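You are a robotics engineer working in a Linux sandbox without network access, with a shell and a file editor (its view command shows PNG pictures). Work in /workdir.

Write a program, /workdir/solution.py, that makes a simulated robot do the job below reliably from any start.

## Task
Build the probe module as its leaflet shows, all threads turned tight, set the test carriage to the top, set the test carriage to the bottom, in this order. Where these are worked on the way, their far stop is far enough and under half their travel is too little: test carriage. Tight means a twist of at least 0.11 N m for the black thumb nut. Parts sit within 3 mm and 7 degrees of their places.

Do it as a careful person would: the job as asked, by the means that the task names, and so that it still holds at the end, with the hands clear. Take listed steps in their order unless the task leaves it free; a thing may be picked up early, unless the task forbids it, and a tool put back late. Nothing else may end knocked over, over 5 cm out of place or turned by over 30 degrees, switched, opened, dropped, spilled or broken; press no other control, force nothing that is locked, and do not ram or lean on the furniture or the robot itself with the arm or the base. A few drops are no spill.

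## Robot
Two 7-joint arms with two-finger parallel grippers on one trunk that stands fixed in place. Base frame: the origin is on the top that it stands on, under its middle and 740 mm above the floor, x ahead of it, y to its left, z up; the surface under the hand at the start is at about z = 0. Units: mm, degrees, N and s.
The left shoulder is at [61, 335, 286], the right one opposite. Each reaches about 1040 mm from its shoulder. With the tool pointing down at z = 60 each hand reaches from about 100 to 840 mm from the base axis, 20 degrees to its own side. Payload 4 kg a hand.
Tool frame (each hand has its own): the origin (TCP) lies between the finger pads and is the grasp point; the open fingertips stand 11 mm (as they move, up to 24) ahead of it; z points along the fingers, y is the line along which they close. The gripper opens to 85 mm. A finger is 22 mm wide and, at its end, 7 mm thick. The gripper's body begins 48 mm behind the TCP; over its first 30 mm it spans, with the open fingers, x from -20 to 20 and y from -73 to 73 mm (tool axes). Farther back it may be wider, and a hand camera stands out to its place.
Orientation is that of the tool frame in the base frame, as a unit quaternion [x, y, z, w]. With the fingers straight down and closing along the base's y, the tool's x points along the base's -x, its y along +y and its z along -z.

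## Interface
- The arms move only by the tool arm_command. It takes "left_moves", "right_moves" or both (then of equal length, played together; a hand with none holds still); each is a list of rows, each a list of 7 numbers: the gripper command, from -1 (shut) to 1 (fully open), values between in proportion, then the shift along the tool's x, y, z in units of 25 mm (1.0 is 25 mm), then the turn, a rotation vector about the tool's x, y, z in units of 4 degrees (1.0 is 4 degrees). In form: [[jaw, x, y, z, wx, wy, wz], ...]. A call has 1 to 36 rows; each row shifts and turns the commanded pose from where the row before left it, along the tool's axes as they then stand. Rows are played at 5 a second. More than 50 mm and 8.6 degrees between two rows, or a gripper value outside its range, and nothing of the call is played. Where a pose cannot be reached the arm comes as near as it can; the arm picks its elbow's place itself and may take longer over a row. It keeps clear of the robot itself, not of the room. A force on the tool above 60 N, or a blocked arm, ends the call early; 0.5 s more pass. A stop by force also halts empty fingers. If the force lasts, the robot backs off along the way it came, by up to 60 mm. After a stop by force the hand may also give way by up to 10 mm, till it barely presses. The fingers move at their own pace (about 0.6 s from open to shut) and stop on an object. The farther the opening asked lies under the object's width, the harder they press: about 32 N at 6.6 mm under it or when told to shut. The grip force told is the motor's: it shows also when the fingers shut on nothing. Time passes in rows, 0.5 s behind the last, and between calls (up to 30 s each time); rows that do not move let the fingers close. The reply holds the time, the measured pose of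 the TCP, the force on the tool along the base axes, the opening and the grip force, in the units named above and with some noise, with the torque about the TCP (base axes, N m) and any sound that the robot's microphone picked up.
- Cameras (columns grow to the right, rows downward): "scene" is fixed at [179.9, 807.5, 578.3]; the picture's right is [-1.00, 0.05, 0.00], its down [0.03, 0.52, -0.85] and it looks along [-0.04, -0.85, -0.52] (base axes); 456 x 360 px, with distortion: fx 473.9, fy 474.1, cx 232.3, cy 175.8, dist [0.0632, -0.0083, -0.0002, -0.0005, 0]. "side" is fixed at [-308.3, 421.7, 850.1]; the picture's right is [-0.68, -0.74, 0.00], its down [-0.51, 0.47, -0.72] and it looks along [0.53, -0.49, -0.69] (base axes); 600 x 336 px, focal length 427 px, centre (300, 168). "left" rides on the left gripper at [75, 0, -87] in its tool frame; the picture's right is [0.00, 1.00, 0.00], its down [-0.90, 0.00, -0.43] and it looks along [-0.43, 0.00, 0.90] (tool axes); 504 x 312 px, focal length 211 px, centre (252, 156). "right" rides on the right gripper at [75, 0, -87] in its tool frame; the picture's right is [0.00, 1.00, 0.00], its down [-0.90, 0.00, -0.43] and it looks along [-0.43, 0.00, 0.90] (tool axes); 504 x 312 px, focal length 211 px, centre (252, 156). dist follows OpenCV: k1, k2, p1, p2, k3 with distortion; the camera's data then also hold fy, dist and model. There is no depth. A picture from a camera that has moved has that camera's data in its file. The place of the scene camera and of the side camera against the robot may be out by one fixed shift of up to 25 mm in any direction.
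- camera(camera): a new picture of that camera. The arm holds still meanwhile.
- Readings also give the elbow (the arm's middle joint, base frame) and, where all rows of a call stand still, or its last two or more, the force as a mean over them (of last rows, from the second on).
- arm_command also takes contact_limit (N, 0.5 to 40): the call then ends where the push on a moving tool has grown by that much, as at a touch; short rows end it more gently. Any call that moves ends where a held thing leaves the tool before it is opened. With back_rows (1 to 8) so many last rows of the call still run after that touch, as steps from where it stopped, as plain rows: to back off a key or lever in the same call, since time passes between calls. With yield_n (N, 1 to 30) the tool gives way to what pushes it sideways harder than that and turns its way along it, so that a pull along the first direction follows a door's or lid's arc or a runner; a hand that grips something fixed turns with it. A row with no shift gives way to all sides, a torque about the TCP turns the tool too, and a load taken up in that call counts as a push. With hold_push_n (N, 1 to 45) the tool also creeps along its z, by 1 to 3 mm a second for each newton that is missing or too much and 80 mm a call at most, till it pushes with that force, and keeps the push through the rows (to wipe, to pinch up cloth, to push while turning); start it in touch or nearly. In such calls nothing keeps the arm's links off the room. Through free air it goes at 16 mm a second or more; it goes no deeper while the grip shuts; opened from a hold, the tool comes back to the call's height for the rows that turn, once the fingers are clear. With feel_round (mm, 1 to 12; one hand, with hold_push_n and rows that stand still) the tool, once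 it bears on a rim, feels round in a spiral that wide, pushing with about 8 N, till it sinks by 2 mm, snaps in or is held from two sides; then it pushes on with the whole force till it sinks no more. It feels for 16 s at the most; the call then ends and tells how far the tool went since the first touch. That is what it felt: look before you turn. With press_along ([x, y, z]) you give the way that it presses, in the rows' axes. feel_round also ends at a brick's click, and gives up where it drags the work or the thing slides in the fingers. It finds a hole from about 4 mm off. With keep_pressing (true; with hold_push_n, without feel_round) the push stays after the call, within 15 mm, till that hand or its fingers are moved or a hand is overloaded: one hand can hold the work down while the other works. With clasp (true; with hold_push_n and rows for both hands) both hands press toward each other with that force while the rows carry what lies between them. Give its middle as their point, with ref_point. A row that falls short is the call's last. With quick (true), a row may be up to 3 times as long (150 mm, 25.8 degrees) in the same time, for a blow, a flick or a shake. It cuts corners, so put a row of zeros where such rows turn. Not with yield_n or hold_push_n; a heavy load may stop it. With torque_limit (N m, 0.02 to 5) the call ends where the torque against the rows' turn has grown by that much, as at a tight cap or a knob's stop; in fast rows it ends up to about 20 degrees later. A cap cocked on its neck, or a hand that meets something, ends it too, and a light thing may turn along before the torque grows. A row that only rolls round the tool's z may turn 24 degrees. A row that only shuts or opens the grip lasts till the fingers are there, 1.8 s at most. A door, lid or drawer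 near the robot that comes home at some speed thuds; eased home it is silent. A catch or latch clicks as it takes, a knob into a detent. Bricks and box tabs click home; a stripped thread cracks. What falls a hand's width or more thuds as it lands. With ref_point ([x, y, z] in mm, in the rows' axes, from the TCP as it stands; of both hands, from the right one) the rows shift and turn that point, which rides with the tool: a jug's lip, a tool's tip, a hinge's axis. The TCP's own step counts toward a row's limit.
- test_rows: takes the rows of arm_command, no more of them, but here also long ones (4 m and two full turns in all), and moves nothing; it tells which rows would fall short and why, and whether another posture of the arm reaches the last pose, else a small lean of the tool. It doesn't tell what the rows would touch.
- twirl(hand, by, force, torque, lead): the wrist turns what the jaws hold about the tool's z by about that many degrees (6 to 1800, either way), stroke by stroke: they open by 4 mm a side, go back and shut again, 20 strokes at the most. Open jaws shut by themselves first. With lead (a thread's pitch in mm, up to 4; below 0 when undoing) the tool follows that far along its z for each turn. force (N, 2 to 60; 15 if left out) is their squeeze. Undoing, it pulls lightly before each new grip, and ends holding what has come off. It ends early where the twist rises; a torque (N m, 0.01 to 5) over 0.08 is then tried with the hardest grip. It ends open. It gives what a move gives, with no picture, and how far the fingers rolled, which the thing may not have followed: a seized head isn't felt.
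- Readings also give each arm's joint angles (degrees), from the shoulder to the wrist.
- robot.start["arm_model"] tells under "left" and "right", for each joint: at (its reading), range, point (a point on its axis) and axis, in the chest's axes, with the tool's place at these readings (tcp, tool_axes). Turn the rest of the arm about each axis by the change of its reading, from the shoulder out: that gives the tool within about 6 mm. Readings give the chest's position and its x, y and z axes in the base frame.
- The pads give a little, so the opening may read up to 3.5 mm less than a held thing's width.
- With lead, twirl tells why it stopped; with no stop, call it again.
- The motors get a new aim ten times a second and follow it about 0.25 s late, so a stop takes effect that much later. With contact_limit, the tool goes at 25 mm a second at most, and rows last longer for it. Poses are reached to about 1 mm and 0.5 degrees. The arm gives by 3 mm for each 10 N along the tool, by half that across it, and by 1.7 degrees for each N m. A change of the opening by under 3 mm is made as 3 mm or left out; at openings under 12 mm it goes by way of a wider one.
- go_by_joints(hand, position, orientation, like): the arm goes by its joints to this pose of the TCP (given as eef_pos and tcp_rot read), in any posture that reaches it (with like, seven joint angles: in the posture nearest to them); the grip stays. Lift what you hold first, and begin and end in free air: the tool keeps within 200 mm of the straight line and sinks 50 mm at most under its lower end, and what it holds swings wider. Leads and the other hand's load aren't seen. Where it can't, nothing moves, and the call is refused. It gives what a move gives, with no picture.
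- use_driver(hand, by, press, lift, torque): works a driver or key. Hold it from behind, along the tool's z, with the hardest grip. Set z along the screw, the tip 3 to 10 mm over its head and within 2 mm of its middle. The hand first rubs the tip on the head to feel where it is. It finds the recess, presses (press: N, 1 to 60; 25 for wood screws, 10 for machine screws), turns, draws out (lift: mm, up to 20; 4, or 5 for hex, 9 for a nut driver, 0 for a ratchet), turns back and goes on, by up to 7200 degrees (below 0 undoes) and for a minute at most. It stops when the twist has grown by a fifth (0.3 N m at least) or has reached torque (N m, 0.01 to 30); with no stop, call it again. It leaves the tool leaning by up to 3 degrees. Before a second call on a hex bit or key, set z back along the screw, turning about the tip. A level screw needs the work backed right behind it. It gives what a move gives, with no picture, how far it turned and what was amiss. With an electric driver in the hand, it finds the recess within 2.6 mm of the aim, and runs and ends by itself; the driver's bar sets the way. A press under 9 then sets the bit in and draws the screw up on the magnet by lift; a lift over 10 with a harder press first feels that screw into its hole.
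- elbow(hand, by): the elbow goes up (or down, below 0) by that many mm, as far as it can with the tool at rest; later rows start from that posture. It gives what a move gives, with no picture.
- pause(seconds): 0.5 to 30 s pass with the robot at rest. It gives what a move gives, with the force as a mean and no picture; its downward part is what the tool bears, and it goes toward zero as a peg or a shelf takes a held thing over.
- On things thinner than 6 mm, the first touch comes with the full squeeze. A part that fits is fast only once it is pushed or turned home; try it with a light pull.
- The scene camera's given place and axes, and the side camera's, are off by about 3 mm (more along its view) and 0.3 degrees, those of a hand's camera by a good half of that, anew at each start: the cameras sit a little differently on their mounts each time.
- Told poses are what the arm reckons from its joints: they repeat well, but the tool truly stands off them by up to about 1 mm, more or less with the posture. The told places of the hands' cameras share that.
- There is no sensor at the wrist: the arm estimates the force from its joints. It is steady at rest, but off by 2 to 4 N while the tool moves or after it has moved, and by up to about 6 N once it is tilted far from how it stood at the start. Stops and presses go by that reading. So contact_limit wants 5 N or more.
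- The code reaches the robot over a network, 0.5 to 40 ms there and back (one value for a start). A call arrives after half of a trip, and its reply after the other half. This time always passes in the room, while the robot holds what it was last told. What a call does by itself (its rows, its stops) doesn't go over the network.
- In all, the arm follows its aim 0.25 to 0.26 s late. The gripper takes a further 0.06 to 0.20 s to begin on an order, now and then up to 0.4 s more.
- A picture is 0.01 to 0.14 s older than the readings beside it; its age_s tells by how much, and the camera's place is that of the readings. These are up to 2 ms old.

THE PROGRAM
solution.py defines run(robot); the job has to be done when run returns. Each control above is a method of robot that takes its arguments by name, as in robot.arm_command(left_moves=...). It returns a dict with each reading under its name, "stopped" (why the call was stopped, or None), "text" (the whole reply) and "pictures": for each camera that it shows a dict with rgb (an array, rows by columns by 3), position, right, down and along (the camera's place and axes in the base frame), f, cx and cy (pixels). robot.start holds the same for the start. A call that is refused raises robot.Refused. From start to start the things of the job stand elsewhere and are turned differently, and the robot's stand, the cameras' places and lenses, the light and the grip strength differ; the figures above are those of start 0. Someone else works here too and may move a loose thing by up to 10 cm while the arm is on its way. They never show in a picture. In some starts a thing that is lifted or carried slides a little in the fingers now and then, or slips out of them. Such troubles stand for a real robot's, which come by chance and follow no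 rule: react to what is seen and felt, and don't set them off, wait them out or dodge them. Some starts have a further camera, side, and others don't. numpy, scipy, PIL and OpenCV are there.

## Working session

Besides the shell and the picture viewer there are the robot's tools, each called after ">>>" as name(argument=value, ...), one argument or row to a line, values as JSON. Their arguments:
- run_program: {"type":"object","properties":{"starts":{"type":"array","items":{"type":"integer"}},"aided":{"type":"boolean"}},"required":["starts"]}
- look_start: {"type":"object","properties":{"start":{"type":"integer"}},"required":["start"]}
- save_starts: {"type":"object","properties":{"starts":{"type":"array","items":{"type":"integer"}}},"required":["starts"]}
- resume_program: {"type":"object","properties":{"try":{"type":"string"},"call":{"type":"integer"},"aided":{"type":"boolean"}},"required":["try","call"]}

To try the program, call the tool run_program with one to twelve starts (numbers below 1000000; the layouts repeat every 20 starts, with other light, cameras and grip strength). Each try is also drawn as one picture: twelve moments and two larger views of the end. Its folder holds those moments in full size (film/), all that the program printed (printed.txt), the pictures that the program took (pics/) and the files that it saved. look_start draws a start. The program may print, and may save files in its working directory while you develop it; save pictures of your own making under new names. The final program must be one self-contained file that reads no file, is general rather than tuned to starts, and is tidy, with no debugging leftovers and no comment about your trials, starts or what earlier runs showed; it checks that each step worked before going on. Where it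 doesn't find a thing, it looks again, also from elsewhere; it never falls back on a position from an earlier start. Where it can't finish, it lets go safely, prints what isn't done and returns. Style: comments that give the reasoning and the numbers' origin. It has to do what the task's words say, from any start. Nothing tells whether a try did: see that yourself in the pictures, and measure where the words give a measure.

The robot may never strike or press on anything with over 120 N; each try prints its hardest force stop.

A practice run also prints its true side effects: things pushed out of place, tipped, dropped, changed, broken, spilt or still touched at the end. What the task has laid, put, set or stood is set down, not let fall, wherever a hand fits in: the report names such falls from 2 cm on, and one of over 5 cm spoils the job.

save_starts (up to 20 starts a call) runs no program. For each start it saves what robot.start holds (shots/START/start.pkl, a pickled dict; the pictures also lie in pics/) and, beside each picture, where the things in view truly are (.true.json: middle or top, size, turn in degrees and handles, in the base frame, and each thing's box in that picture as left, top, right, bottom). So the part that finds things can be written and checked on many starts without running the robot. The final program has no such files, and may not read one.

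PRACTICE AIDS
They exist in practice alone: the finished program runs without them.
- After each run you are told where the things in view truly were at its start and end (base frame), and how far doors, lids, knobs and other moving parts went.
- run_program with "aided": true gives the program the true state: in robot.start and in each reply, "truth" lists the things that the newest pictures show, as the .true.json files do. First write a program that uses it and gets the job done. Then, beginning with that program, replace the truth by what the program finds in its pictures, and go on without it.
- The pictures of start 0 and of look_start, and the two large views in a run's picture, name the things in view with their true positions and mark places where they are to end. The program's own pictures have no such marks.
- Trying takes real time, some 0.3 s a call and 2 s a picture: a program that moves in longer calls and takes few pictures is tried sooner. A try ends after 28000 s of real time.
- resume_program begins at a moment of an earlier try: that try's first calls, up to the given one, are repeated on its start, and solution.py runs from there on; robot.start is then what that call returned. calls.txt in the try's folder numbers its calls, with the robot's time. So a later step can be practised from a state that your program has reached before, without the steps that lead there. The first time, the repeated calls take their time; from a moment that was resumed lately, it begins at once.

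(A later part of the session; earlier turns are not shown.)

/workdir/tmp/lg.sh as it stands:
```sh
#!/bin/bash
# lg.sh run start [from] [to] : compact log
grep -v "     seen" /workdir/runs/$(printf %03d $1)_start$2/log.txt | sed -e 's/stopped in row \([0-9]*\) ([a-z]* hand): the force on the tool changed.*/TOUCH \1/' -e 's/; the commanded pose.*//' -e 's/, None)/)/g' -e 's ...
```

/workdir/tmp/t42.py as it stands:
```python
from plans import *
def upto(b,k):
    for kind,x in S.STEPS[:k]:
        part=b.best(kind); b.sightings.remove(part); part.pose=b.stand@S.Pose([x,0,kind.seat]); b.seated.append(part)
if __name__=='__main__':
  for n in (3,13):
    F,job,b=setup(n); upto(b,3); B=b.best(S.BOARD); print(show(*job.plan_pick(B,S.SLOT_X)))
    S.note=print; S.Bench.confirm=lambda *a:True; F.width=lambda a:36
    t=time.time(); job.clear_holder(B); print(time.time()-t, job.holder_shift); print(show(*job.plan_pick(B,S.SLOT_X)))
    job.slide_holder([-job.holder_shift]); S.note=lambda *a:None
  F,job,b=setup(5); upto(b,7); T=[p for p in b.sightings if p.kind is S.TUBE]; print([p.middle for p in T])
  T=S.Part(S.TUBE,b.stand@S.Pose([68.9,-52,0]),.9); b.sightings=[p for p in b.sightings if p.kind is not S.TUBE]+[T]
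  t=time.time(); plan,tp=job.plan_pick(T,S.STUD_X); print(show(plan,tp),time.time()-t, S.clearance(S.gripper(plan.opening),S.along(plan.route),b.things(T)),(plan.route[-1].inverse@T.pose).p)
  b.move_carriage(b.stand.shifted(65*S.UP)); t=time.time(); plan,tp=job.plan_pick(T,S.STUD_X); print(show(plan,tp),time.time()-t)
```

>>> run_program(
  starts=[25,33],
  aided=true,
)

```text
start 25: the program crashed; ended at 692 s after 389 calls; force stops 0; side effects: none; picture: runs/028_start25/film.png
truly, at the start (base frame, mm): brass guide bush middle [238.0, 208.0, 10.0], turned -152.0 degrees; red probe plunger middle [413.0, 191.0, 28.0], turned 146.0 degrees; blue coil spring middle [375.0, 191.0, 17.0], turned 54.0 degrees; green sensor board middle [184.0, 135.0, 20.0], turned -78.0 degrees; small square motor middle [113.0, 32.0, 21.0], turned 48.0 degrees; spacer tube middle [364.0, 3.0, 29.0], turned -172.0 degrees; spacer tube middle [374.0, -64.0, 29.0], turned 31.0 degrees; white module cover middle [267.0, -171.0, 30.0], turned -78.0 degrees; yellow encoder wheel middle [252.0, 60.0, 6.0], turned 43.0 degrees; black thumb nut middle [293.0, -299.0, 7.0], turned 18.0 degrees; black thumb nut middle [414.0, -164.0, 7.0], turned 166.0 degrees; test carriage middle [365.0, 53.0, 63.0], slid to 0.0 (shut 0.0, open 150.0); purple motor driver middle [355.0, 355.0, 13.0], turned -90.0 degrees; probe module leaflet middle [571.0, -218.0, 133.0], turned -95.0 degrees; yellow fuse module middle [285.0, 355.0, 14.0], turned -90.0 degrees; purple motor driver middle [355.0, 420.0, 13.0], turned -90.0 degrees
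truly, at the end (base frame, mm): brass guide bush middle [271.0, 55.0, 70.0], turned -166.0 degrees; red probe plunger middle [271.0, 56.0, 74.0], turned -169.0 degrees; blue coil spring middle [270.0, 56.0, 107.0], turned 100.0 degrees; green sensor board middle [292.0, 55.0, 90.0], turned -90.0 degrees; small square motor middle [316.0, 55.0, 91.0], turned 180.0 degrees; spacer tube middle [364.0, 3.0, 29.0], turned -172.0 degrees; spacer tube middle [374.0, -64.0, 29.0], turned 31.0 degrees; white module cover middle [267.0, -171.0, 30.0], turned -78.0 degrees; yellow encoder wheel middle [336.0, 175.0, 6.0], turned 43.0 degrees; black thumb nut middle [293.0, -299.0, 7.0], turned 18.0 degrees; black thumb nut middle [414.0, -164.0, 7.0], turned 166.0 degrees; test carriage middle [365.0, 53.0, 78.0], slid to 15.2 (shut 0.0, open 150.0); probe module leaflet middle [571.0, -218.0, 133.0], turned -95.0 degrees; wooden parts holder middle [141.0, 126.0, 12.0], turned -78.0 degrees; purple motor driver middle [355.0, 355.0, 13.0], turned -90.0 degrees
truly, parts that move: test carriage slides from 0 (shut) to 150 (open) mm: 0 at the start, 0 to 64.9 on the way, 15.2 at the end
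practice: too many calls

start 33: the program ran to its end; ended at 1104 s after 620 calls; force stops 0; side effects: none; picture: runs/028_start33/film.png
truly, at the start (base frame, mm): brass guide bush middle [230.0, 157.0, 10.0], turned 105.0 degrees; red probe plunger middle [181.0, -29.0, 28.0], turned 95.0 degrees; blue coil spring middle [346.0, -20.0, 17.0], turned -176.0 degrees; green sensor board middle [241.0, 72.0, 20.0], turned -71.0 degrees; small square motor middle [276.0, -74.0, 21.0], turned -151.0 degrees; spacer tube middle [111.0, -254.0, 29.0], turned 27.0 degrees; spacer tube middle [303.0, -147.0, 29.0], turned 6.0 degrees; white module cover middle [329.0, -250.0, 30.0], turned 19.0 degrees; yellow encoder wheel middle [295.0, 53.0, 6.0], turned -125.0 degrees; black thumb nut middle [352.0, -96.0, 7.0], turned 146.0 degrees; black thumb nut middle [228.0, -67.0, 7.0], turned -67.0 degrees; test carriage middle [365.0, 3.0, 63.0], slid to 0.0 (shut 0.0, open 150.0); probe module leaflet middle [554.0, -236.0, 133.0], turned -100.0 degrees; wooden parts holder middle [199.0, 58.0, 12.0], turned -71.0 degrees; purple motor driver middle [355.0, 305.0, 13.0], turned -90.0 degrees; yellow fuse module middle [285.0, 305.0, 14.0], turned -90.0 degrees
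truly, at the end (base frame, mm): brass guide bush middle [271.0, 6.0, 55.0], turned 105.0 degrees; red probe plunger middle [271.0, 5.0, 59.0], turned 51.0 degrees; green sensor board middle [292.0, 5.0, 75.0], turned -89.0 degrees; small square motor middle [316.0, 5.0, 76.0], turned 90.0 degrees; spacer tube middle [246.0, 5.0, 84.0], turned 102.0 degrees; spacer tube middle [344.0, 5.0, 84.0], turned 97.0 degrees; white module cover middle [295.0, 5.0, 86.0], turned -89.0 degrees; yellow encoder wheel middle [316.0, 5.0, 94.0], turned -35.0 degrees; black thumb nut middle [344.0, 5.0, 123.0], turned 62.0 degrees; black thumb nut middle [246.0, 5.0, 123.0], turned 179.0 degrees; test carriage middle [365.0, 3.0, 63.0], slid to -0.0 (shut 0.0, open 150.0)
truly, parts that move: test carriage slides from 0 (shut) to 150 (open) mm: 0 at the start, 0 to 150 on the way, -0 at the end
```

```bash
cd /workdir; W=230 tmp/lg.sh 28 25 | awk '/STEP 7/{p=1} p' | grep -v "in hand" | head -130
```

```text
428#218] STEP 7
428#218] PLAN encoder wheel [254.5 65.3 10.4] 90 48 0.35 none [([252, 60, 6], 0, 43.0)]
428#218] INSPECT [254. 65. 10.] right -30 40 5.1
434#222] PLAN encoder wheel [253.7 60.8 5.7] 0 0 0.63 none [([252, 60, 6], 0, 43.0)]
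434#222] INSPECT [254. 61. 6.] right -30 40 4.3
442#225] PLAN encoder wheel [252.9 60.9 5.7] 0 0 0.66 none [([252, 60, 6], 0, 43.0)]
442#225] INSPECT [253. 61. 6.] right -30 40 4.0
447#228] PLAN encoder wheel [253.2 60.5 5.7] 0 0 0.58 none [([252, 60, 6], 0, 43.0)]
447#228] INSPECT [253. 61. 6.] right -30 40 4.0
454#231] PLAN encoder wheel [252.1 59.6 5.7] 0 0 0.63 none [([252, 60, 6], 0, 43.0)]
454#231] INSPECT [252. 60. 6.] right -30 40 3.6
459#234] PLAN encoder wheel [253. 59.3 5.7] 0 0 0.62 none [([252, 60, 6], 0, 43.0)]
459#234] INSPECT [253. 59. 6.] right -30 40 3.1
467#237] PLAN encoder wheel [253.1 59.8 5.7] 0 0 0.64 none [([252, 60, 6], 0, 43.0)]
467#237] INSPECT [253. 60. 6.] right -30 40 3.7
472#240] PLAN encoder wheel [253.1 59.9 5.7] 0 0 0.61 none [([252, 60, 6], 0, 43.0)]
472#240] INSPECT [253. 60. 6.] right -30 40 4.7
479#243] PLAN encoder wheel [253.3 60.2 5.7] 0 0 0.63 none [([252, 60, 6], 0, 43.0)]
479#243] INSPECT [253. 60. 6.] right -30 40 3.6
485#246] PLAN encoder wheel [252.7 59.9 5.7] 0 0 0.68 none [([252, 60, 6], 0, 43.0)]
485#246] CARRIAGE (65,) right -90 20 [84. -83.3 65.5] 24 18.0 [26. 19. 0. 117. -29. 39. 86.]
499#253] stand [1.3 0.9 -0.9] [296. 56.5 -0.2] -0.14 0.69
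503#256] shut 16.0 [-0.7 -0.2 0.1] [-0.5 -1.6 -1.3]
508#258] moved 64.6 False [-2.5 -1. -4.7] 16.0
508#259] truth [([365, 53, 128], None, None, 64.9)]
510#261] ease [0. 0.1 0.2] [-2.5 -1. -4.7] [-0.4 -0.9 -2.7]
514#266] stand [-0.2 0. -0. ] [295.9 56.5 64.6] -0.19 0.67
514#266] truth [([365, 53, 128], None, None, 64.9)]
514#266] INSPECT [253. 60. 6.] right -60 20 2.5
520#270] PLAN encoder wheel [253. 61.6 5.7] 0 0 0.81 left yaw 60 lean 55 open 35 cost 22.6 tipped 0 [-33. 54. -38. 119. -21. 47. 139.] [([252, 60, 6], 0, 43.0)]
538#276] PLAN encoder wheel [251.9 58.3 5.7] 0 0 0.79 left yaw 60 lean 60 open 35 cost 16.0 tipped 0 [-42. 67. -49. 116. -6. 47. 126.] [([252, 60, 6], 0, 43.0)]
543#279] PLAN encoder wheel [251.6 58.6 5.7] 0 0 0.81 left yaw 60 lean 60 open 35 cost 15.6 tipped 0 [-42. 67. -49. 116. -6. 47. 126.] [([252, 60, 6], 0, 43.0)]
548#281] near 0.76 [0.09 0.21] [0.75] [251.7 58.8 5.7] 0.0 -0.0 [([252, 60, 6], 0, 43.0)]
553#284] shut 20.4 23.7 [-0.2 -0. 0.1] [2.3 -2. -0.5]
553#285] grip [-0.7 -0. 0. ]
556#288] ASIDE [301. 186. 24.] 60 60 [-39. 55. -37. 118. -20. 55. 142.]
559#291] ASIDE [301. 186. 24.] 60 60 [-39. 55. -37. 118. -20. 55. 142.]
562#293] > arm_command TOUCH 12
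565#293] down [-0. -0.1 -0.7] [2.3 -2.9 1.3]
566#295] ease [-0.1 0.1 0. ] [2.3 -2.9 1.3] [2.1 -2.8 0.8]
570#297] CARRIAGE (0,) left 90 10 [84. -67.7 66.2] 32 5.4 [52. 32. 0. 76. 6. 80. 36.]
581#304] stand [-1.4 -1.7 -0.5] [294.5 54.8 64.1] 0.14 0.64
586#307] shut 15.6 [0. 0.1 -0.1] [-0.4 0.3 1.5]
586#308] > arm_command TOUCH 14
590#309] moved 14.4 True [0.3 0.8 2.1] 15.6
590#310] truth [([365, 53, 78], None, None, 15.1)]
593#313] ease [0. 0. 0.] [-0.4 1.5 6.4] [0.2 0.9 3.2]
598#318] stand [-0.5 0.5 -0.5] [294. 55.3 13.9] 0.24 0.61
598#318] truth [([365, 53, 78], None, None, 15.2)]
598#318] TROUBLE the carriage did not go where it should
598#318] back off [[379., -31., 189.], [364., -46., 203.]]
599#319] PLAN encoder wheel [295.4 175.2 5.8] 0 0 0.52 left yaw 75 lean 0 open 35 cost 5.3 tipped 0 [33. 11. 0. 129. -0. 40. 72.] [([296, 176, 6], 0, 43.0)]
606#323] PLAN encoder wheel [295.1 175.2 5.7] 0 0 0.76 left yaw 75 lean 0 open 35 cost 3.5 tipped 0 [33. 11. 0. 129. -0. 40. 72.] [([296, 176, 6], 0, 43.0)]
609#325] near 0.75 [0.08 0.19] [0.73] [295.1 175.1 5.7] 0.0 -0.0 [([296, 176, 6], 0, 43.0)]
614#328] shut 20.8 23.9 [0. -0.1 -0.4] [0.1 -0.6 1.8]
614#329] grip [-0.5 0.1 0. ]
617#332] ASIDE [335. 175. 26.] 75 0 [29. 19. 0. 126. -0. 35. 76.]
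619#335] ASIDE [335. 175. 26.] 75 0 [29. 19. 0. 126. -0. 35. 76.]
622#337] > arm_command TOUCH 10
624#337] down [-0.6 0. 0.2] [0.6 -0.3 1.2]
626#339] ease [0.1 -0.1 0. ] [0.6 -0.3 1.2] [0.6 -0.4 1.1]
629#341] CARRIAGE (0,) left 90 20 [84. -63.3 65.5] 24 4.1 [56. 43. 0. 70. 11. 84. 31.]
638#348] stand [0.6 -0.4 0.3] [294.5 54.9 14.2] 0.41 0.6
643#351] shut 16.0 [-0.4 -0.2 2.2] [-2.4 -0.1 5.3]
643#352] > arm_command TOUCH 5
645#353] moved 14.2 True [-0.8 0.9 3. ] 16.0
645#354] truth [([365, 53, 78], None, None, 15.2)]
649#357] ease [0. 0. 0.1] [-0.6 -1.2 2.1] [-0.7 0.1 2.3]
652#362] stand [0.1 -0.1 0.4] [294.6 54.8 14.6] 0.34 0.59
652#362] truth [([365, 53, 78], None, None, 15.2)]
652#362] TROUBLE the carriage did not go where it should
652#362] back off [[379., -45., 186.]]
653#363] PLAN encoder wheel [335.4 175.2 5.8] 0 0 0.52 left yaw 75 lean 0 open 35 cost 3.1 tipped 0 [29. 15. 0. 124. -0. 41. 76.] [([336, 175, 6], 0, 43.0)]
661#368] PLAN encoder wheel [335.1 174.4 5.7] 0 0 0.78 left yaw 75 lean 0 open 35 cost 1.3 tipped 0 [29. 15. 0. 124. -0. 41. 76.] [([336, 175, 6], 0, 43.0)]
664#370] near 0.75 [0.07 0.2 ] [0.72] [335. 174.3 5.7] 0.0 0.0 [([336, 175, 6], 0, 43.0)]
669#373] shut 20.8 23.7 [-0.2 -0.3 -0.3] [-0.5 -0.9 2.3]
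669#374] grip [-0.5 0. 0. ]
673#377] ASIDE [335. 174. 26.] 75 0 [29. 19. 0. 126. -0. 35. 76.]
675#380] ASIDE [335. 174. 26.] 75 0 [29. 19. 0. 126. -0. 35. 76.]
677#382] > arm_command TOUCH 10
680#382] down [0.3 -0.2 0.1] [0.3 -0.2 0.7]
681#384] ease [-0.1 0.1 0. ] [0.3 -0.2 0.7] [0.2 -0.2 0.4]
685#386] CARRIAGE (0,) left 90 20 [84. -63.3 65.5] 24 4.1 [56. 43. 0. 69. 11. 85. 31.]
```

View /workdir/runs/028_start25/film.png

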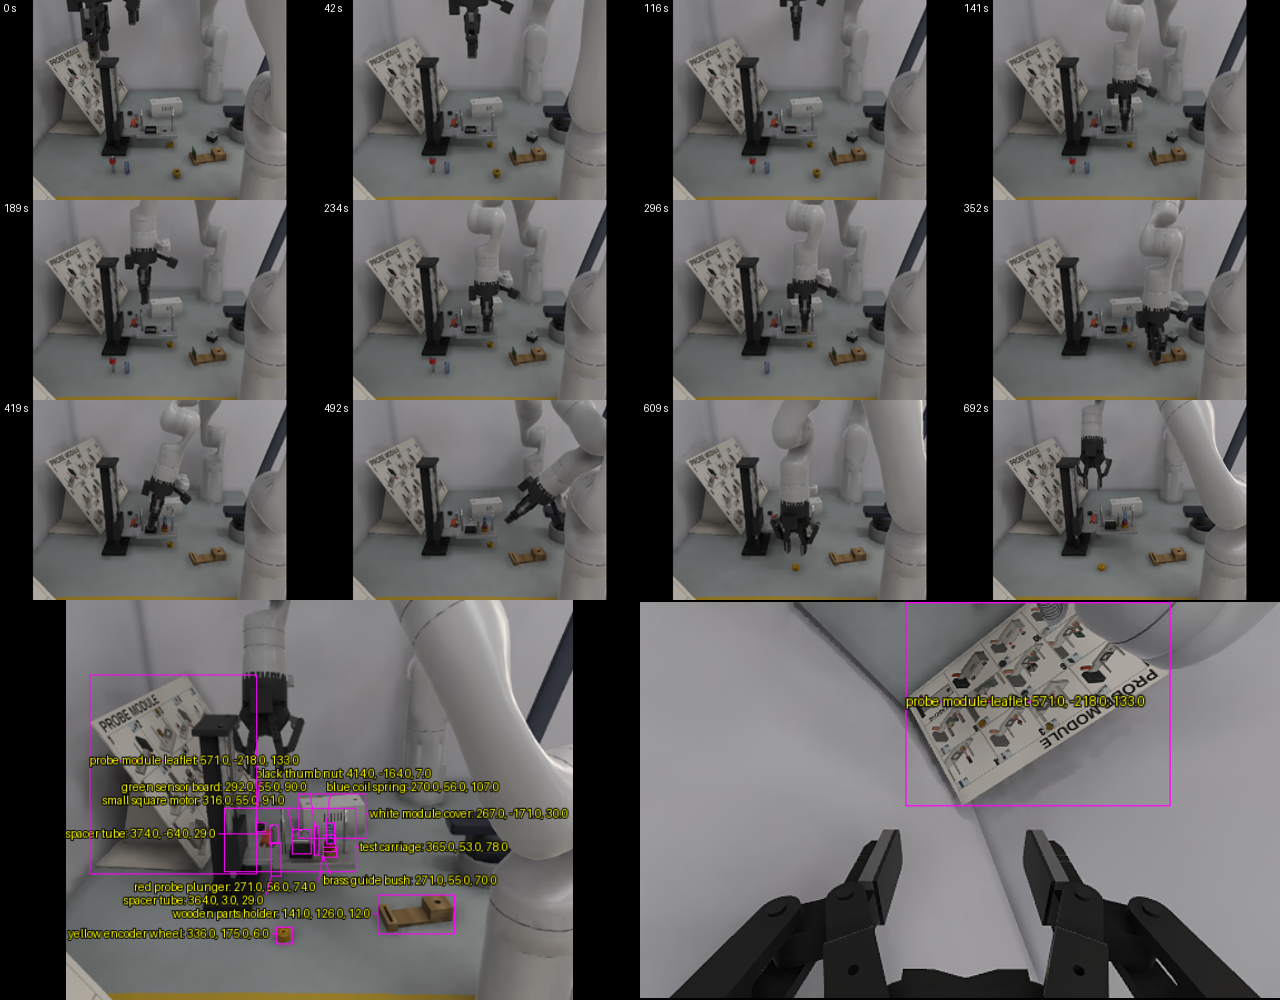

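```bash
cd /workdir && grep -n "seen spacer\|INSPECT\|CARRIAGE\|STEP\|PLAN" runs/028_start25/log.txt | cut -c1-150 | sed -n 1,100p; cat tmp/st.py; cat tmp/lib.py
```

```text
1:[   0.0    0 #0] STEP 13
7:[  84.2   39 #34] STEP 12
8:[  84.2   40 #34] PLAN guide bush [238.5 208.3  10. ] 0 0 0.75 right yaw 0 lean 0 open 36 cost 5.1 tipped None [ 72.  42.  -0.  73.   0.  65. 108.] 
18:[ 119.0   41 #38]      seen spacer tube [224.5 208.4  29. ] 0 0 0.29 True
19:[ 119.0   42 #38] PLAN guide bush [237.3 208.2  10. ] 0 0 0.82 right yaw 0 lean 0 open 36 cost 4.0 tipped None [ 72.  42.  -0.  73.   0.  65. 108.]
61:[ 267.4   44 #103] STEP 11
62:[ 267.4   44 #103] PLAN plunger [413.6 190.6  28. ] 0 0 0.51 right yaw -45 lean 0 open 32 cost 2.8 tipped None [56. 50. -0. 52.  0. 78. 79.] [([413
67:[ 270.7   46 #106] PLAN plunger [413.7 191.4  28. ] 0 0 0.73 right yaw -45 lean 0 open 32 cost 2.4 tipped None [56. 50. -0. 52.  0. 78. 79.] [([413
82:[ 306.1   46 #131] STEP 10
83:[ 306.1   47 #131] PLAN spring [375.5 192.5  17. ] 0 0 0.55 right yaw -45 lean 0 open 26 cost 1.1 tipped None [59. 48. -0. 61.  0. 71. 76.] [([375.
89:[ 309.0   48 #134] PLAN spring [376.1 191.8  17. ] 0 0 0.76 right yaw -45 lean 0 open 26 cost 1.0 tipped None [59. 48. -0. 61.  0. 71. 76.] [([375.
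103:[ 341.8   49 #159] STEP 9
104:[ 341.8   49 #159] PLAN sensor board [184.6 137.3  20. ] 0 11 0.59 right yaw 11 lean 0 open 50 cost 3.0 tipped None [ 75.  32.   0.  92.  -0.  57.
112:[ 345.3   51 #162] PLAN sensor board [183.8 135.1  20. ] 0 16 0.41 right yaw 16 lean 0 open 50 cost 2.3 tipped None [ 75.  31.   0.  92.  -0.  56.
131:[ 384.0   51 #190] STEP 8
132:[ 384.0   51 #190] PLAN motor [112.7  31.6  21. ] 0 49 0.57 right yaw -131 lean 15 open 41 cost 6.0 tipped None [ 74.  31.   0.  97.  -7.  66. -22
136:[ 391.4   53 #193] PLAN motor [114.   32.4  21. ] 0 48 0.55 right yaw -132 lean 15 open 41 cost 4.5 tipped None [ 74.  31.   0.  97.  -7.  66. -22
150:[ 428.5   53 #218] STEP 7
151:[ 428.5   54 #218] PLAN encoder wheel [254.5  65.3  10.4] 90 48 0.35 none [([252.0, 60.0, 6.0], 0, 43.0, None)]
152:[ 428.5   54 #218] INSPECT [254.  65.  10.] right -30 40 5.1
157:[ 434.4   55 #222]      seen spacer tube [373.7 -64.   29. ] 0 0 0.47 False
158:[ 434.4   55 #222]      seen spacer tube [358.6 -34.2  29. ] 0 0 0.47 False
159:[ 434.4   58 #222] PLAN encoder wheel [253.7  60.8   5.7] 0 0 0.63 none [([252.0, 60.0, 6.0], 0, 43.0, None)]
160:[ 434.4   60 #222] INSPECT [254.  61.   6.] right -30 40 4.3
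166:[ 442.1   61 #225]      seen spacer tube [372.8 -63.1  29. ] 0 0 0.53 False
167:[ 442.1   61 #225]      seen spacer tube [360.2 -34.7  29. ] 0 0 0.5 False
168:[ 442.1   63 #225] PLAN encoder wheel [252.9  60.9   5.7] 0 0 0.66 none [([252.0, 60.0, 6.0], 0, 43.0, None)]
169:[ 442.1   64 #225] INSPECT [253.  61.   6.] right -30 40 4.0
175:[ 447.7   64 #228]      seen spacer tube [374.7 -64.2  29. ] 0 0 0.55 False
176:[ 447.7   64 #228]      seen spacer tube [355.6 -28.9  29. ] 0 0 0.4 False
177:[ 447.7   64 #228]      seen spacer tube [355.2 -68.1  29. ] 0 0 0.26 False
178:[ 447.7   67 #228] PLAN encoder wheel [253.2  60.5   5.7] 0 0 0.58 none [([252.0, 60.0, 6.0], 0, 43.0, None)]
179:[ 447.7   69 #228] INSPECT [253.  61.   6.] right -30 40 4.0
184:[ 454.5   69 #231]      seen spacer tube [372.  -62.5  29. ] 0 0 0.52 False
185:[ 454.5   72 #231] PLAN encoder wheel [252.1  59.6   5.7] 0 0 0.63 none [([252.0, 60.0, 6.0], 0, 43.0, None)]
186:[ 454.5   72 #231] INSPECT [252.  60.   6.] right -30 40 3.6
191:[ 459.9   73 #234]      seen spacer tube [361.2 -35.7  29. ] 0 0 0.35 False
192:[ 459.9   73 #234]      seen spacer tube [374.  -63.5  29. ] 0 0 0.47 False
193:[ 459.9   76 #234] PLAN encoder wheel [253.   59.3   5.7] 0 0 0.62 none [([252.0, 60.0, 6.0], 0, 43.0, None)]
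194:[ 459.9   78 #234] INSPECT [253.  59.   6.] right -30 40 3.1
199:[ 467.0   79 #237]      seen spacer tube [361.5 -35.7  29. ] 0 0 0.35 False
200:[ 467.0   79 #237]      seen spacer tube [373.6 -63.2  29. ] 0 0 0.46 False
201:[ 467.0   81 #237] PLAN encoder wheel [253.1  59.8   5.7] 0 0 0.64 none [([252.0, 60.0, 6.0], 0, 43.0, None)]
202:[ 467.0   81 #237] INSPECT [253.  60.   6.] right -30 40 3.7
207:[ 472.7   82 #240]      seen spacer tube [356.8 -28.9  29. ] 0 0 0.32 False
208:[ 472.7   82 #240]      seen spacer tube [373.8 -63.7  29. ] 0 0 0.54 False
209:[ 472.7   82 #240]      seen spacer tube [355.7 -68.6  29. ] 0 0 0.28 False
210:[ 472.7   85 #240] PLAN encoder wheel [253.1  59.9   5.7] 0 0 0.61 none [([252.0, 60.0, 6.0], 0, 43.0, None)]
211:[ 472.7   87 #240] INSPECT [253.  60.   6.] right -30 40 4.7
216:[ 479.7   88 #243]      seen spacer tube [349.3 -27.4  29. ] 0 0 0.35 False
217:[ 479.7   88 #243]      seen spacer tube [374.5 -64.2  29. ] 0 0 0.58 False
218:[ 479.7   88 #243]      seen spacer tube [355.2 -68.3  29. ] 0 0 0.28 False
219:[ 479.7   91 #243] PLAN encoder wheel [253.3  60.2   5.7] 0 0 0.63 none [([252.0, 60.0, 6.0], 0, 43.0, None)]
220:[ 479.7   91 #243] INSPECT [253.  60.   6.] right -30 40 3.6
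225:[ 485.4   92 #246]      seen spacer tube [344.9 -23.6  29. ] 0 0 0.55 False
226:[ 485.4   92 #246]      seen spacer tube [372.7 -63.1  29. ] 0 0 0.46 False
227:[ 485.4   94 #246] PLAN encoder wheel [252.7  59.9   5.7] 0 0 0.68 none [([252.0, 60.0, 6.0], 0, 43.0, None)]
228:[ 485.4   96 #246] CARRIAGE (65.0,) right -90 20 [ 84.  -83.3  65.5] 24 18.0 [ 26.  19.   0. 117. -29.  39.  86.]
236:[ 514.2   96 #266] INSPECT [253.  60.   6.] right -60 20 2.5
240:[ 520.9   97 #270]      seen spacer tube [363.8   2.7  29. ] 0 0 0.28 False
241:[ 520.9  101 #270] PLAN encoder wheel [253.   61.6   5.7] 0 0 0.81 left yaw 60 lean 55 open 35 cost 22.6 tipped 0 [-33.  54. -38. 119. -21.  47. 1
247:[ 538.7  103 #276] PLAN encoder wheel [251.9  58.3   5.7] 0 0 0.79 left yaw 60 lean 60 open 35 cost 16.0 tipped 0 [-42.  67. -49. 116.  -6.  47. 1
253:[ 543.5  104 #279]      seen spacer tube [351.3 -18.9  29. ] 0 0 0.28 False
254:[ 543.5  107 #279] PLAN encoder wheel [251.6  58.6   5.7] 0 0 0.81 left yaw 60 lean 60 open 35 cost 15.6 tipped 0 [-42.  67. -49. 116.  -6.  47. 1
263:[ 559.5  108 #291]      seen spacer tube [380.   84.7   7.5] 90 90 0.34 False
268:[ 570.5  109 #297] CARRIAGE (0,) left 90 10 [ 84.  -67.7  66.2] 32 5.4 [52. 32.  0. 76.  6. 80. 36.]
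279:[ 599.6  111 #319] PLAN encoder wheel [295.4 175.2   5.8] 0 0 0.52 left yaw 75 lean 0 open 35 cost 5.3 tipped 0 [ 33.  11.   0. 129.  -0.  40.  72
285:[ 606.1  112 #323]      seen spacer tube [378.3  84.7   7.5] 90 90 0.25 False
286:[ 606.1  112 #323]      seen spacer tube [291.4 159.2  29. ] 0 0 0.29 True
287:[ 606.1  112 #323]      seen spacer tube [310.3 263.7   7.7] 89 0 0.28 True
288:[ 606.1  113 #323] PLAN encoder wheel [295.1 175.2   5.7] 0 0 0.76 left yaw 75 lean 0 open 35 cost 3.5 tipped 0 [ 33.  11.   0. 129.  -0.  40.  72
296:[ 619.7  114 #335]      seen spacer tube [379.4  85.7   7.5] 90 90 0.31 False
297:[ 619.7  114 #335]      seen spacer tube [379.5  85.4   7.3] 90 90 0.32 False
302:[ 629.6  115 #341] CARRIAGE (0,) left 90 20 [ 84.  -63.3  65.5] 24 4.1 [56. 43.  0. 70. 11. 84. 31.]
313:[ 653.8  117 #363] PLAN encoder wheel [335.4 175.2   5.8] 0 0 0.52 left yaw 75 lean 0 open 35 cost 3.1 tipped 0 [ 29.  15.   0. 124.  -0.  41.  76
317:[ 661.7  118 #368]      seen spacer tube [379.8  84.2   7.3] 90 90 0.33 False
318:[ 661.7  118 #368]      seen spacer tube [331.2 158.2  29. ] 0 0 0.3 True
319:[ 661.7  118 #368] PLAN encoder wheel [335.1 174.4   5.7] 0 0 0.78 left yaw 75 lean 0 open 35 cost 1.3 tipped 0 [ 29.  15.   0. 124.  -0.  41.  76
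327:[ 675.1  119 #380]      seen spacer tube [379.5  86.    7.3] 90 90 0.33 False
332:[ 685.1  120 #386] CARRIAGE (0,) left 90 20 [ 84.  -63.3  65.5] 24 4.1 [56. 43.  0. 69. 11. 85. 31.]
# load a saved state offline
import sys,os,json,glob,re
from t42 import *
import cv2
def load(run,call,shot=None):
    n=int(run.split('start')[1]); F=Fake(n if n<40 else n%20); S.RESUME=f'/workdir/runs/{run}/state_{call}.pkl'
    import __main__
    class U(pickle.Unpickler):
        def persistent_load(s,k): return N[k]
        def find_class(s,m,n): return getattr(S,n) if hasattr(S,n) and not m.startswith(('numpy','copyreg','builtins')) else super().find_class(m,n)
    S.DBG.link=S.Link(S.Spy(F)); N=S._named(); S.DBG.job,left,_=U(open(S.RESUME,'rb')).load(); job=S.Job(F)
    for a in job.arms:
        p,R=a.chain.forward(S.PARKED)[:2]; F.put(a.name,S.Pose(p[0],R[0]),S.PARKED.copy()); a.aim=S.Pose(p[0],R[0])
    job.link.readings=F.r
    d=f'/workdir/runs/{run}'; calls=[int(l.split()[0]) for l in open(d+'/calls.txt') if l.split()[-1]=='camera']
    P=[f for f in sorted(glob.glob(d+'/pics/*t.png'),key=lambda f:int(os.path.basename(f).split('_')[0])) if not os.path.basename(f).startswith('000')]
    pics=dict(zip(calls[-len(P):],P))
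    def view(c,opening=60):
        f=pics[c]; arm=job.arms['right' in os.path.basename(f)]; p=json.load(open(f[:-4]+'.json')); p['rgb']=cv2.imread(f)[...,::-1]
        tool=arm.told(p)@arm.nominal.inverse; v=S.View(p,tool@arm.mount,[S.Thing(S.gripper(opening),tool)]); v.tool=tool; return v
    return F,job,job.bench,view
def dump(b):
    for p in b.loose: print('  ',p.kind.name,p.middle.round(),round(p.pose.tilt),round(p.pose.yaw),round(p.score,2))
import sys,json,glob,pickle,time,os
for _m in ('head','geom','chain','models','see','find'):
    if os.path.exists(f'/workdir/dev/{_m}.py'): exec(compile(open(f'/workdir/dev/{_m}.py').read(),_m+'.py','exec'))
def note(*a): pass
np.set_printoptions(precision=2,suppress=True,linewidth=170)
_a=np.radians(25.5)
NOM=Pose([75,0,-87.3],np.array([[0,1,0],[-np.cos(_a),0,-np.sin(_a)],[-np.sin(_a),0,np.cos(_a)]]).T)
def pic(f):
    c=json.load(open(f[:-4]+'.json')); c['rgb']=cv2.imread(f)[...,::-1]; return c
def told(c): return Pose(c['position'],Rotation.from_matrix(np.array([c['right'],c['down'],c['along']]).T).as_matrix())
_mounts={}
def view(f,opening=85):
    d=os.path.dirname(f); arm='left' if 'left' in f else 'right'
    if (d,arm) not in _mounts: _mounts[d,arm]=camera_mount([pic(f'{d}/000_{arm}.png' if os.path.exists(f'{d}/000_{arm}.png') else '/workdir/shots/%s/pics/000_%s.png'%(d.split('start')[-1].split('/')[0],arm))],NOM)
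    c=pic(f); tool=told(c)@NOM.inverse; v=View(c,tool@_mounts[d,arm],[Thing(gripper(opening),tool)]); v.name=f; return v
def overlay(v,things,s=2,crop=None,size=None,occl=True):
    E=[v.outline(t,[o for o in things if o is not t] if occl else []) for t in things]
    if crop is None: M=np.array([[s,0,s/2-.5],[0,s,s/2-.5]],float); sz=(504*s,312*s)
    else:
        c=v.project(crop.middle); h=np.abs(v.project(crop.pose@crop.shape.skin)-c).max()+8; s=size/2/h; M=np.array([[s,0,size/2-s*c[0]],[0,s,size/2-s*c[1]]]); sz=(size,size)
    im=cv2.warpAffine((255*(v.rgb[...,::-1]/255.)**.75).astype(np.uint8),M,sz,flags=cv2.INTER_CUBIC)
    for e in E:
        if not len(e.points): continue
        a=v.agreement(e,np.zeros((1,3)))[0]
        for p,w in zip(e.pixels,a): cv2.circle(im,tuple((M[:,:2]@p+M[:,2]).round().astype(int).tolist()),1,(0,220,0) if w>.4 else (0,0,255),-1)
    return im
def sheet(ims,cols,out='/workdir/tmp/a.png'):
    ims=list(ims)
    while len(ims)%cols: ims.append(0*ims[0])
    cv2.imwrite(out,np.vstack([np.hstack(ims[i:i+cols]) for i in range(0,len(ims),cols)]))
from t15 import truth
NAMES={'brass guide bush':BUSH,'red probe plunger':PLUNGER,'blue coil spring':SPRING,'green sensor board':BOARD,'small square motor':MOTOR,'spacer tube':TUBE,'white module cover':COVER,'yellow encoder wheel':WHEEL,'black thumb nut':NUT}
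def world(n):
    T=truth(n); get=lambda k:[t for t in T if t['name']==k]
    c=get('test carriage')[0]['centre']; S=Pose([round((c[0]-69.7)/5)*5,c[1]+2,0]); l=get('probe module leaflet')[0]
    W=dict(S=S,leaflet=Pose([*l['centre'][:2],0],turn(UP,l['yaw']+90.))@Pose([-96.5,0,0]),parts=[])
    for k,K in NAMES.items():
        for t in get(k):
            p=Part(K,Pose([*t['centre'][:2],max(0,t['foot_top_z'][0]) if t.get('tilt',0)<5 and 'foot_top_z' in t else 0],turn(UP,t['yaw']+(90. if K in(COVER,BOARD) else 0.)))); p.t=t; W['parts'].append(p)
    W['holder']=[p for p in W['parts'] if p.kind is BOARD][0].pose
    W['fixed']=[Thing(CARRIAGE,S),Thing(COLUMN,S),Thing(MAST,Pose()),Thing(LEAFLET,W['leaflet']),Thing(HOLDER.shape,W['holder'])]+[Thing(ARM_FOOT,Pose([61,y,286])) for y in(335,-335)]
    return W
def survey(n):
    d=glob.glob(f'/workdir/runs/01[89]_start{n}/pics')[0]
    return [view(f) for f in sorted(glob.glob(d+'/*t.png'))]
def shots(run):
    """call number -> picture file"""
    d=glob.glob(f'/workdir/runs/{run:03d}_*')[0] if isinstance(run,int) else f'/workdir/runs/{run}'
    calls=[int(l.split()[0]) for l in open(d+'/calls.txt') if l.split()[-1]=='camera']
    P=[f for f in sorted(glob.glob(d+'/pics/*t.png'),key=lambda f:int(os.path.basename(f).split('_')[0])) if not os.path.basename(f).startswith('000')]
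    return dict(zip(calls[-len(P):],P))
```

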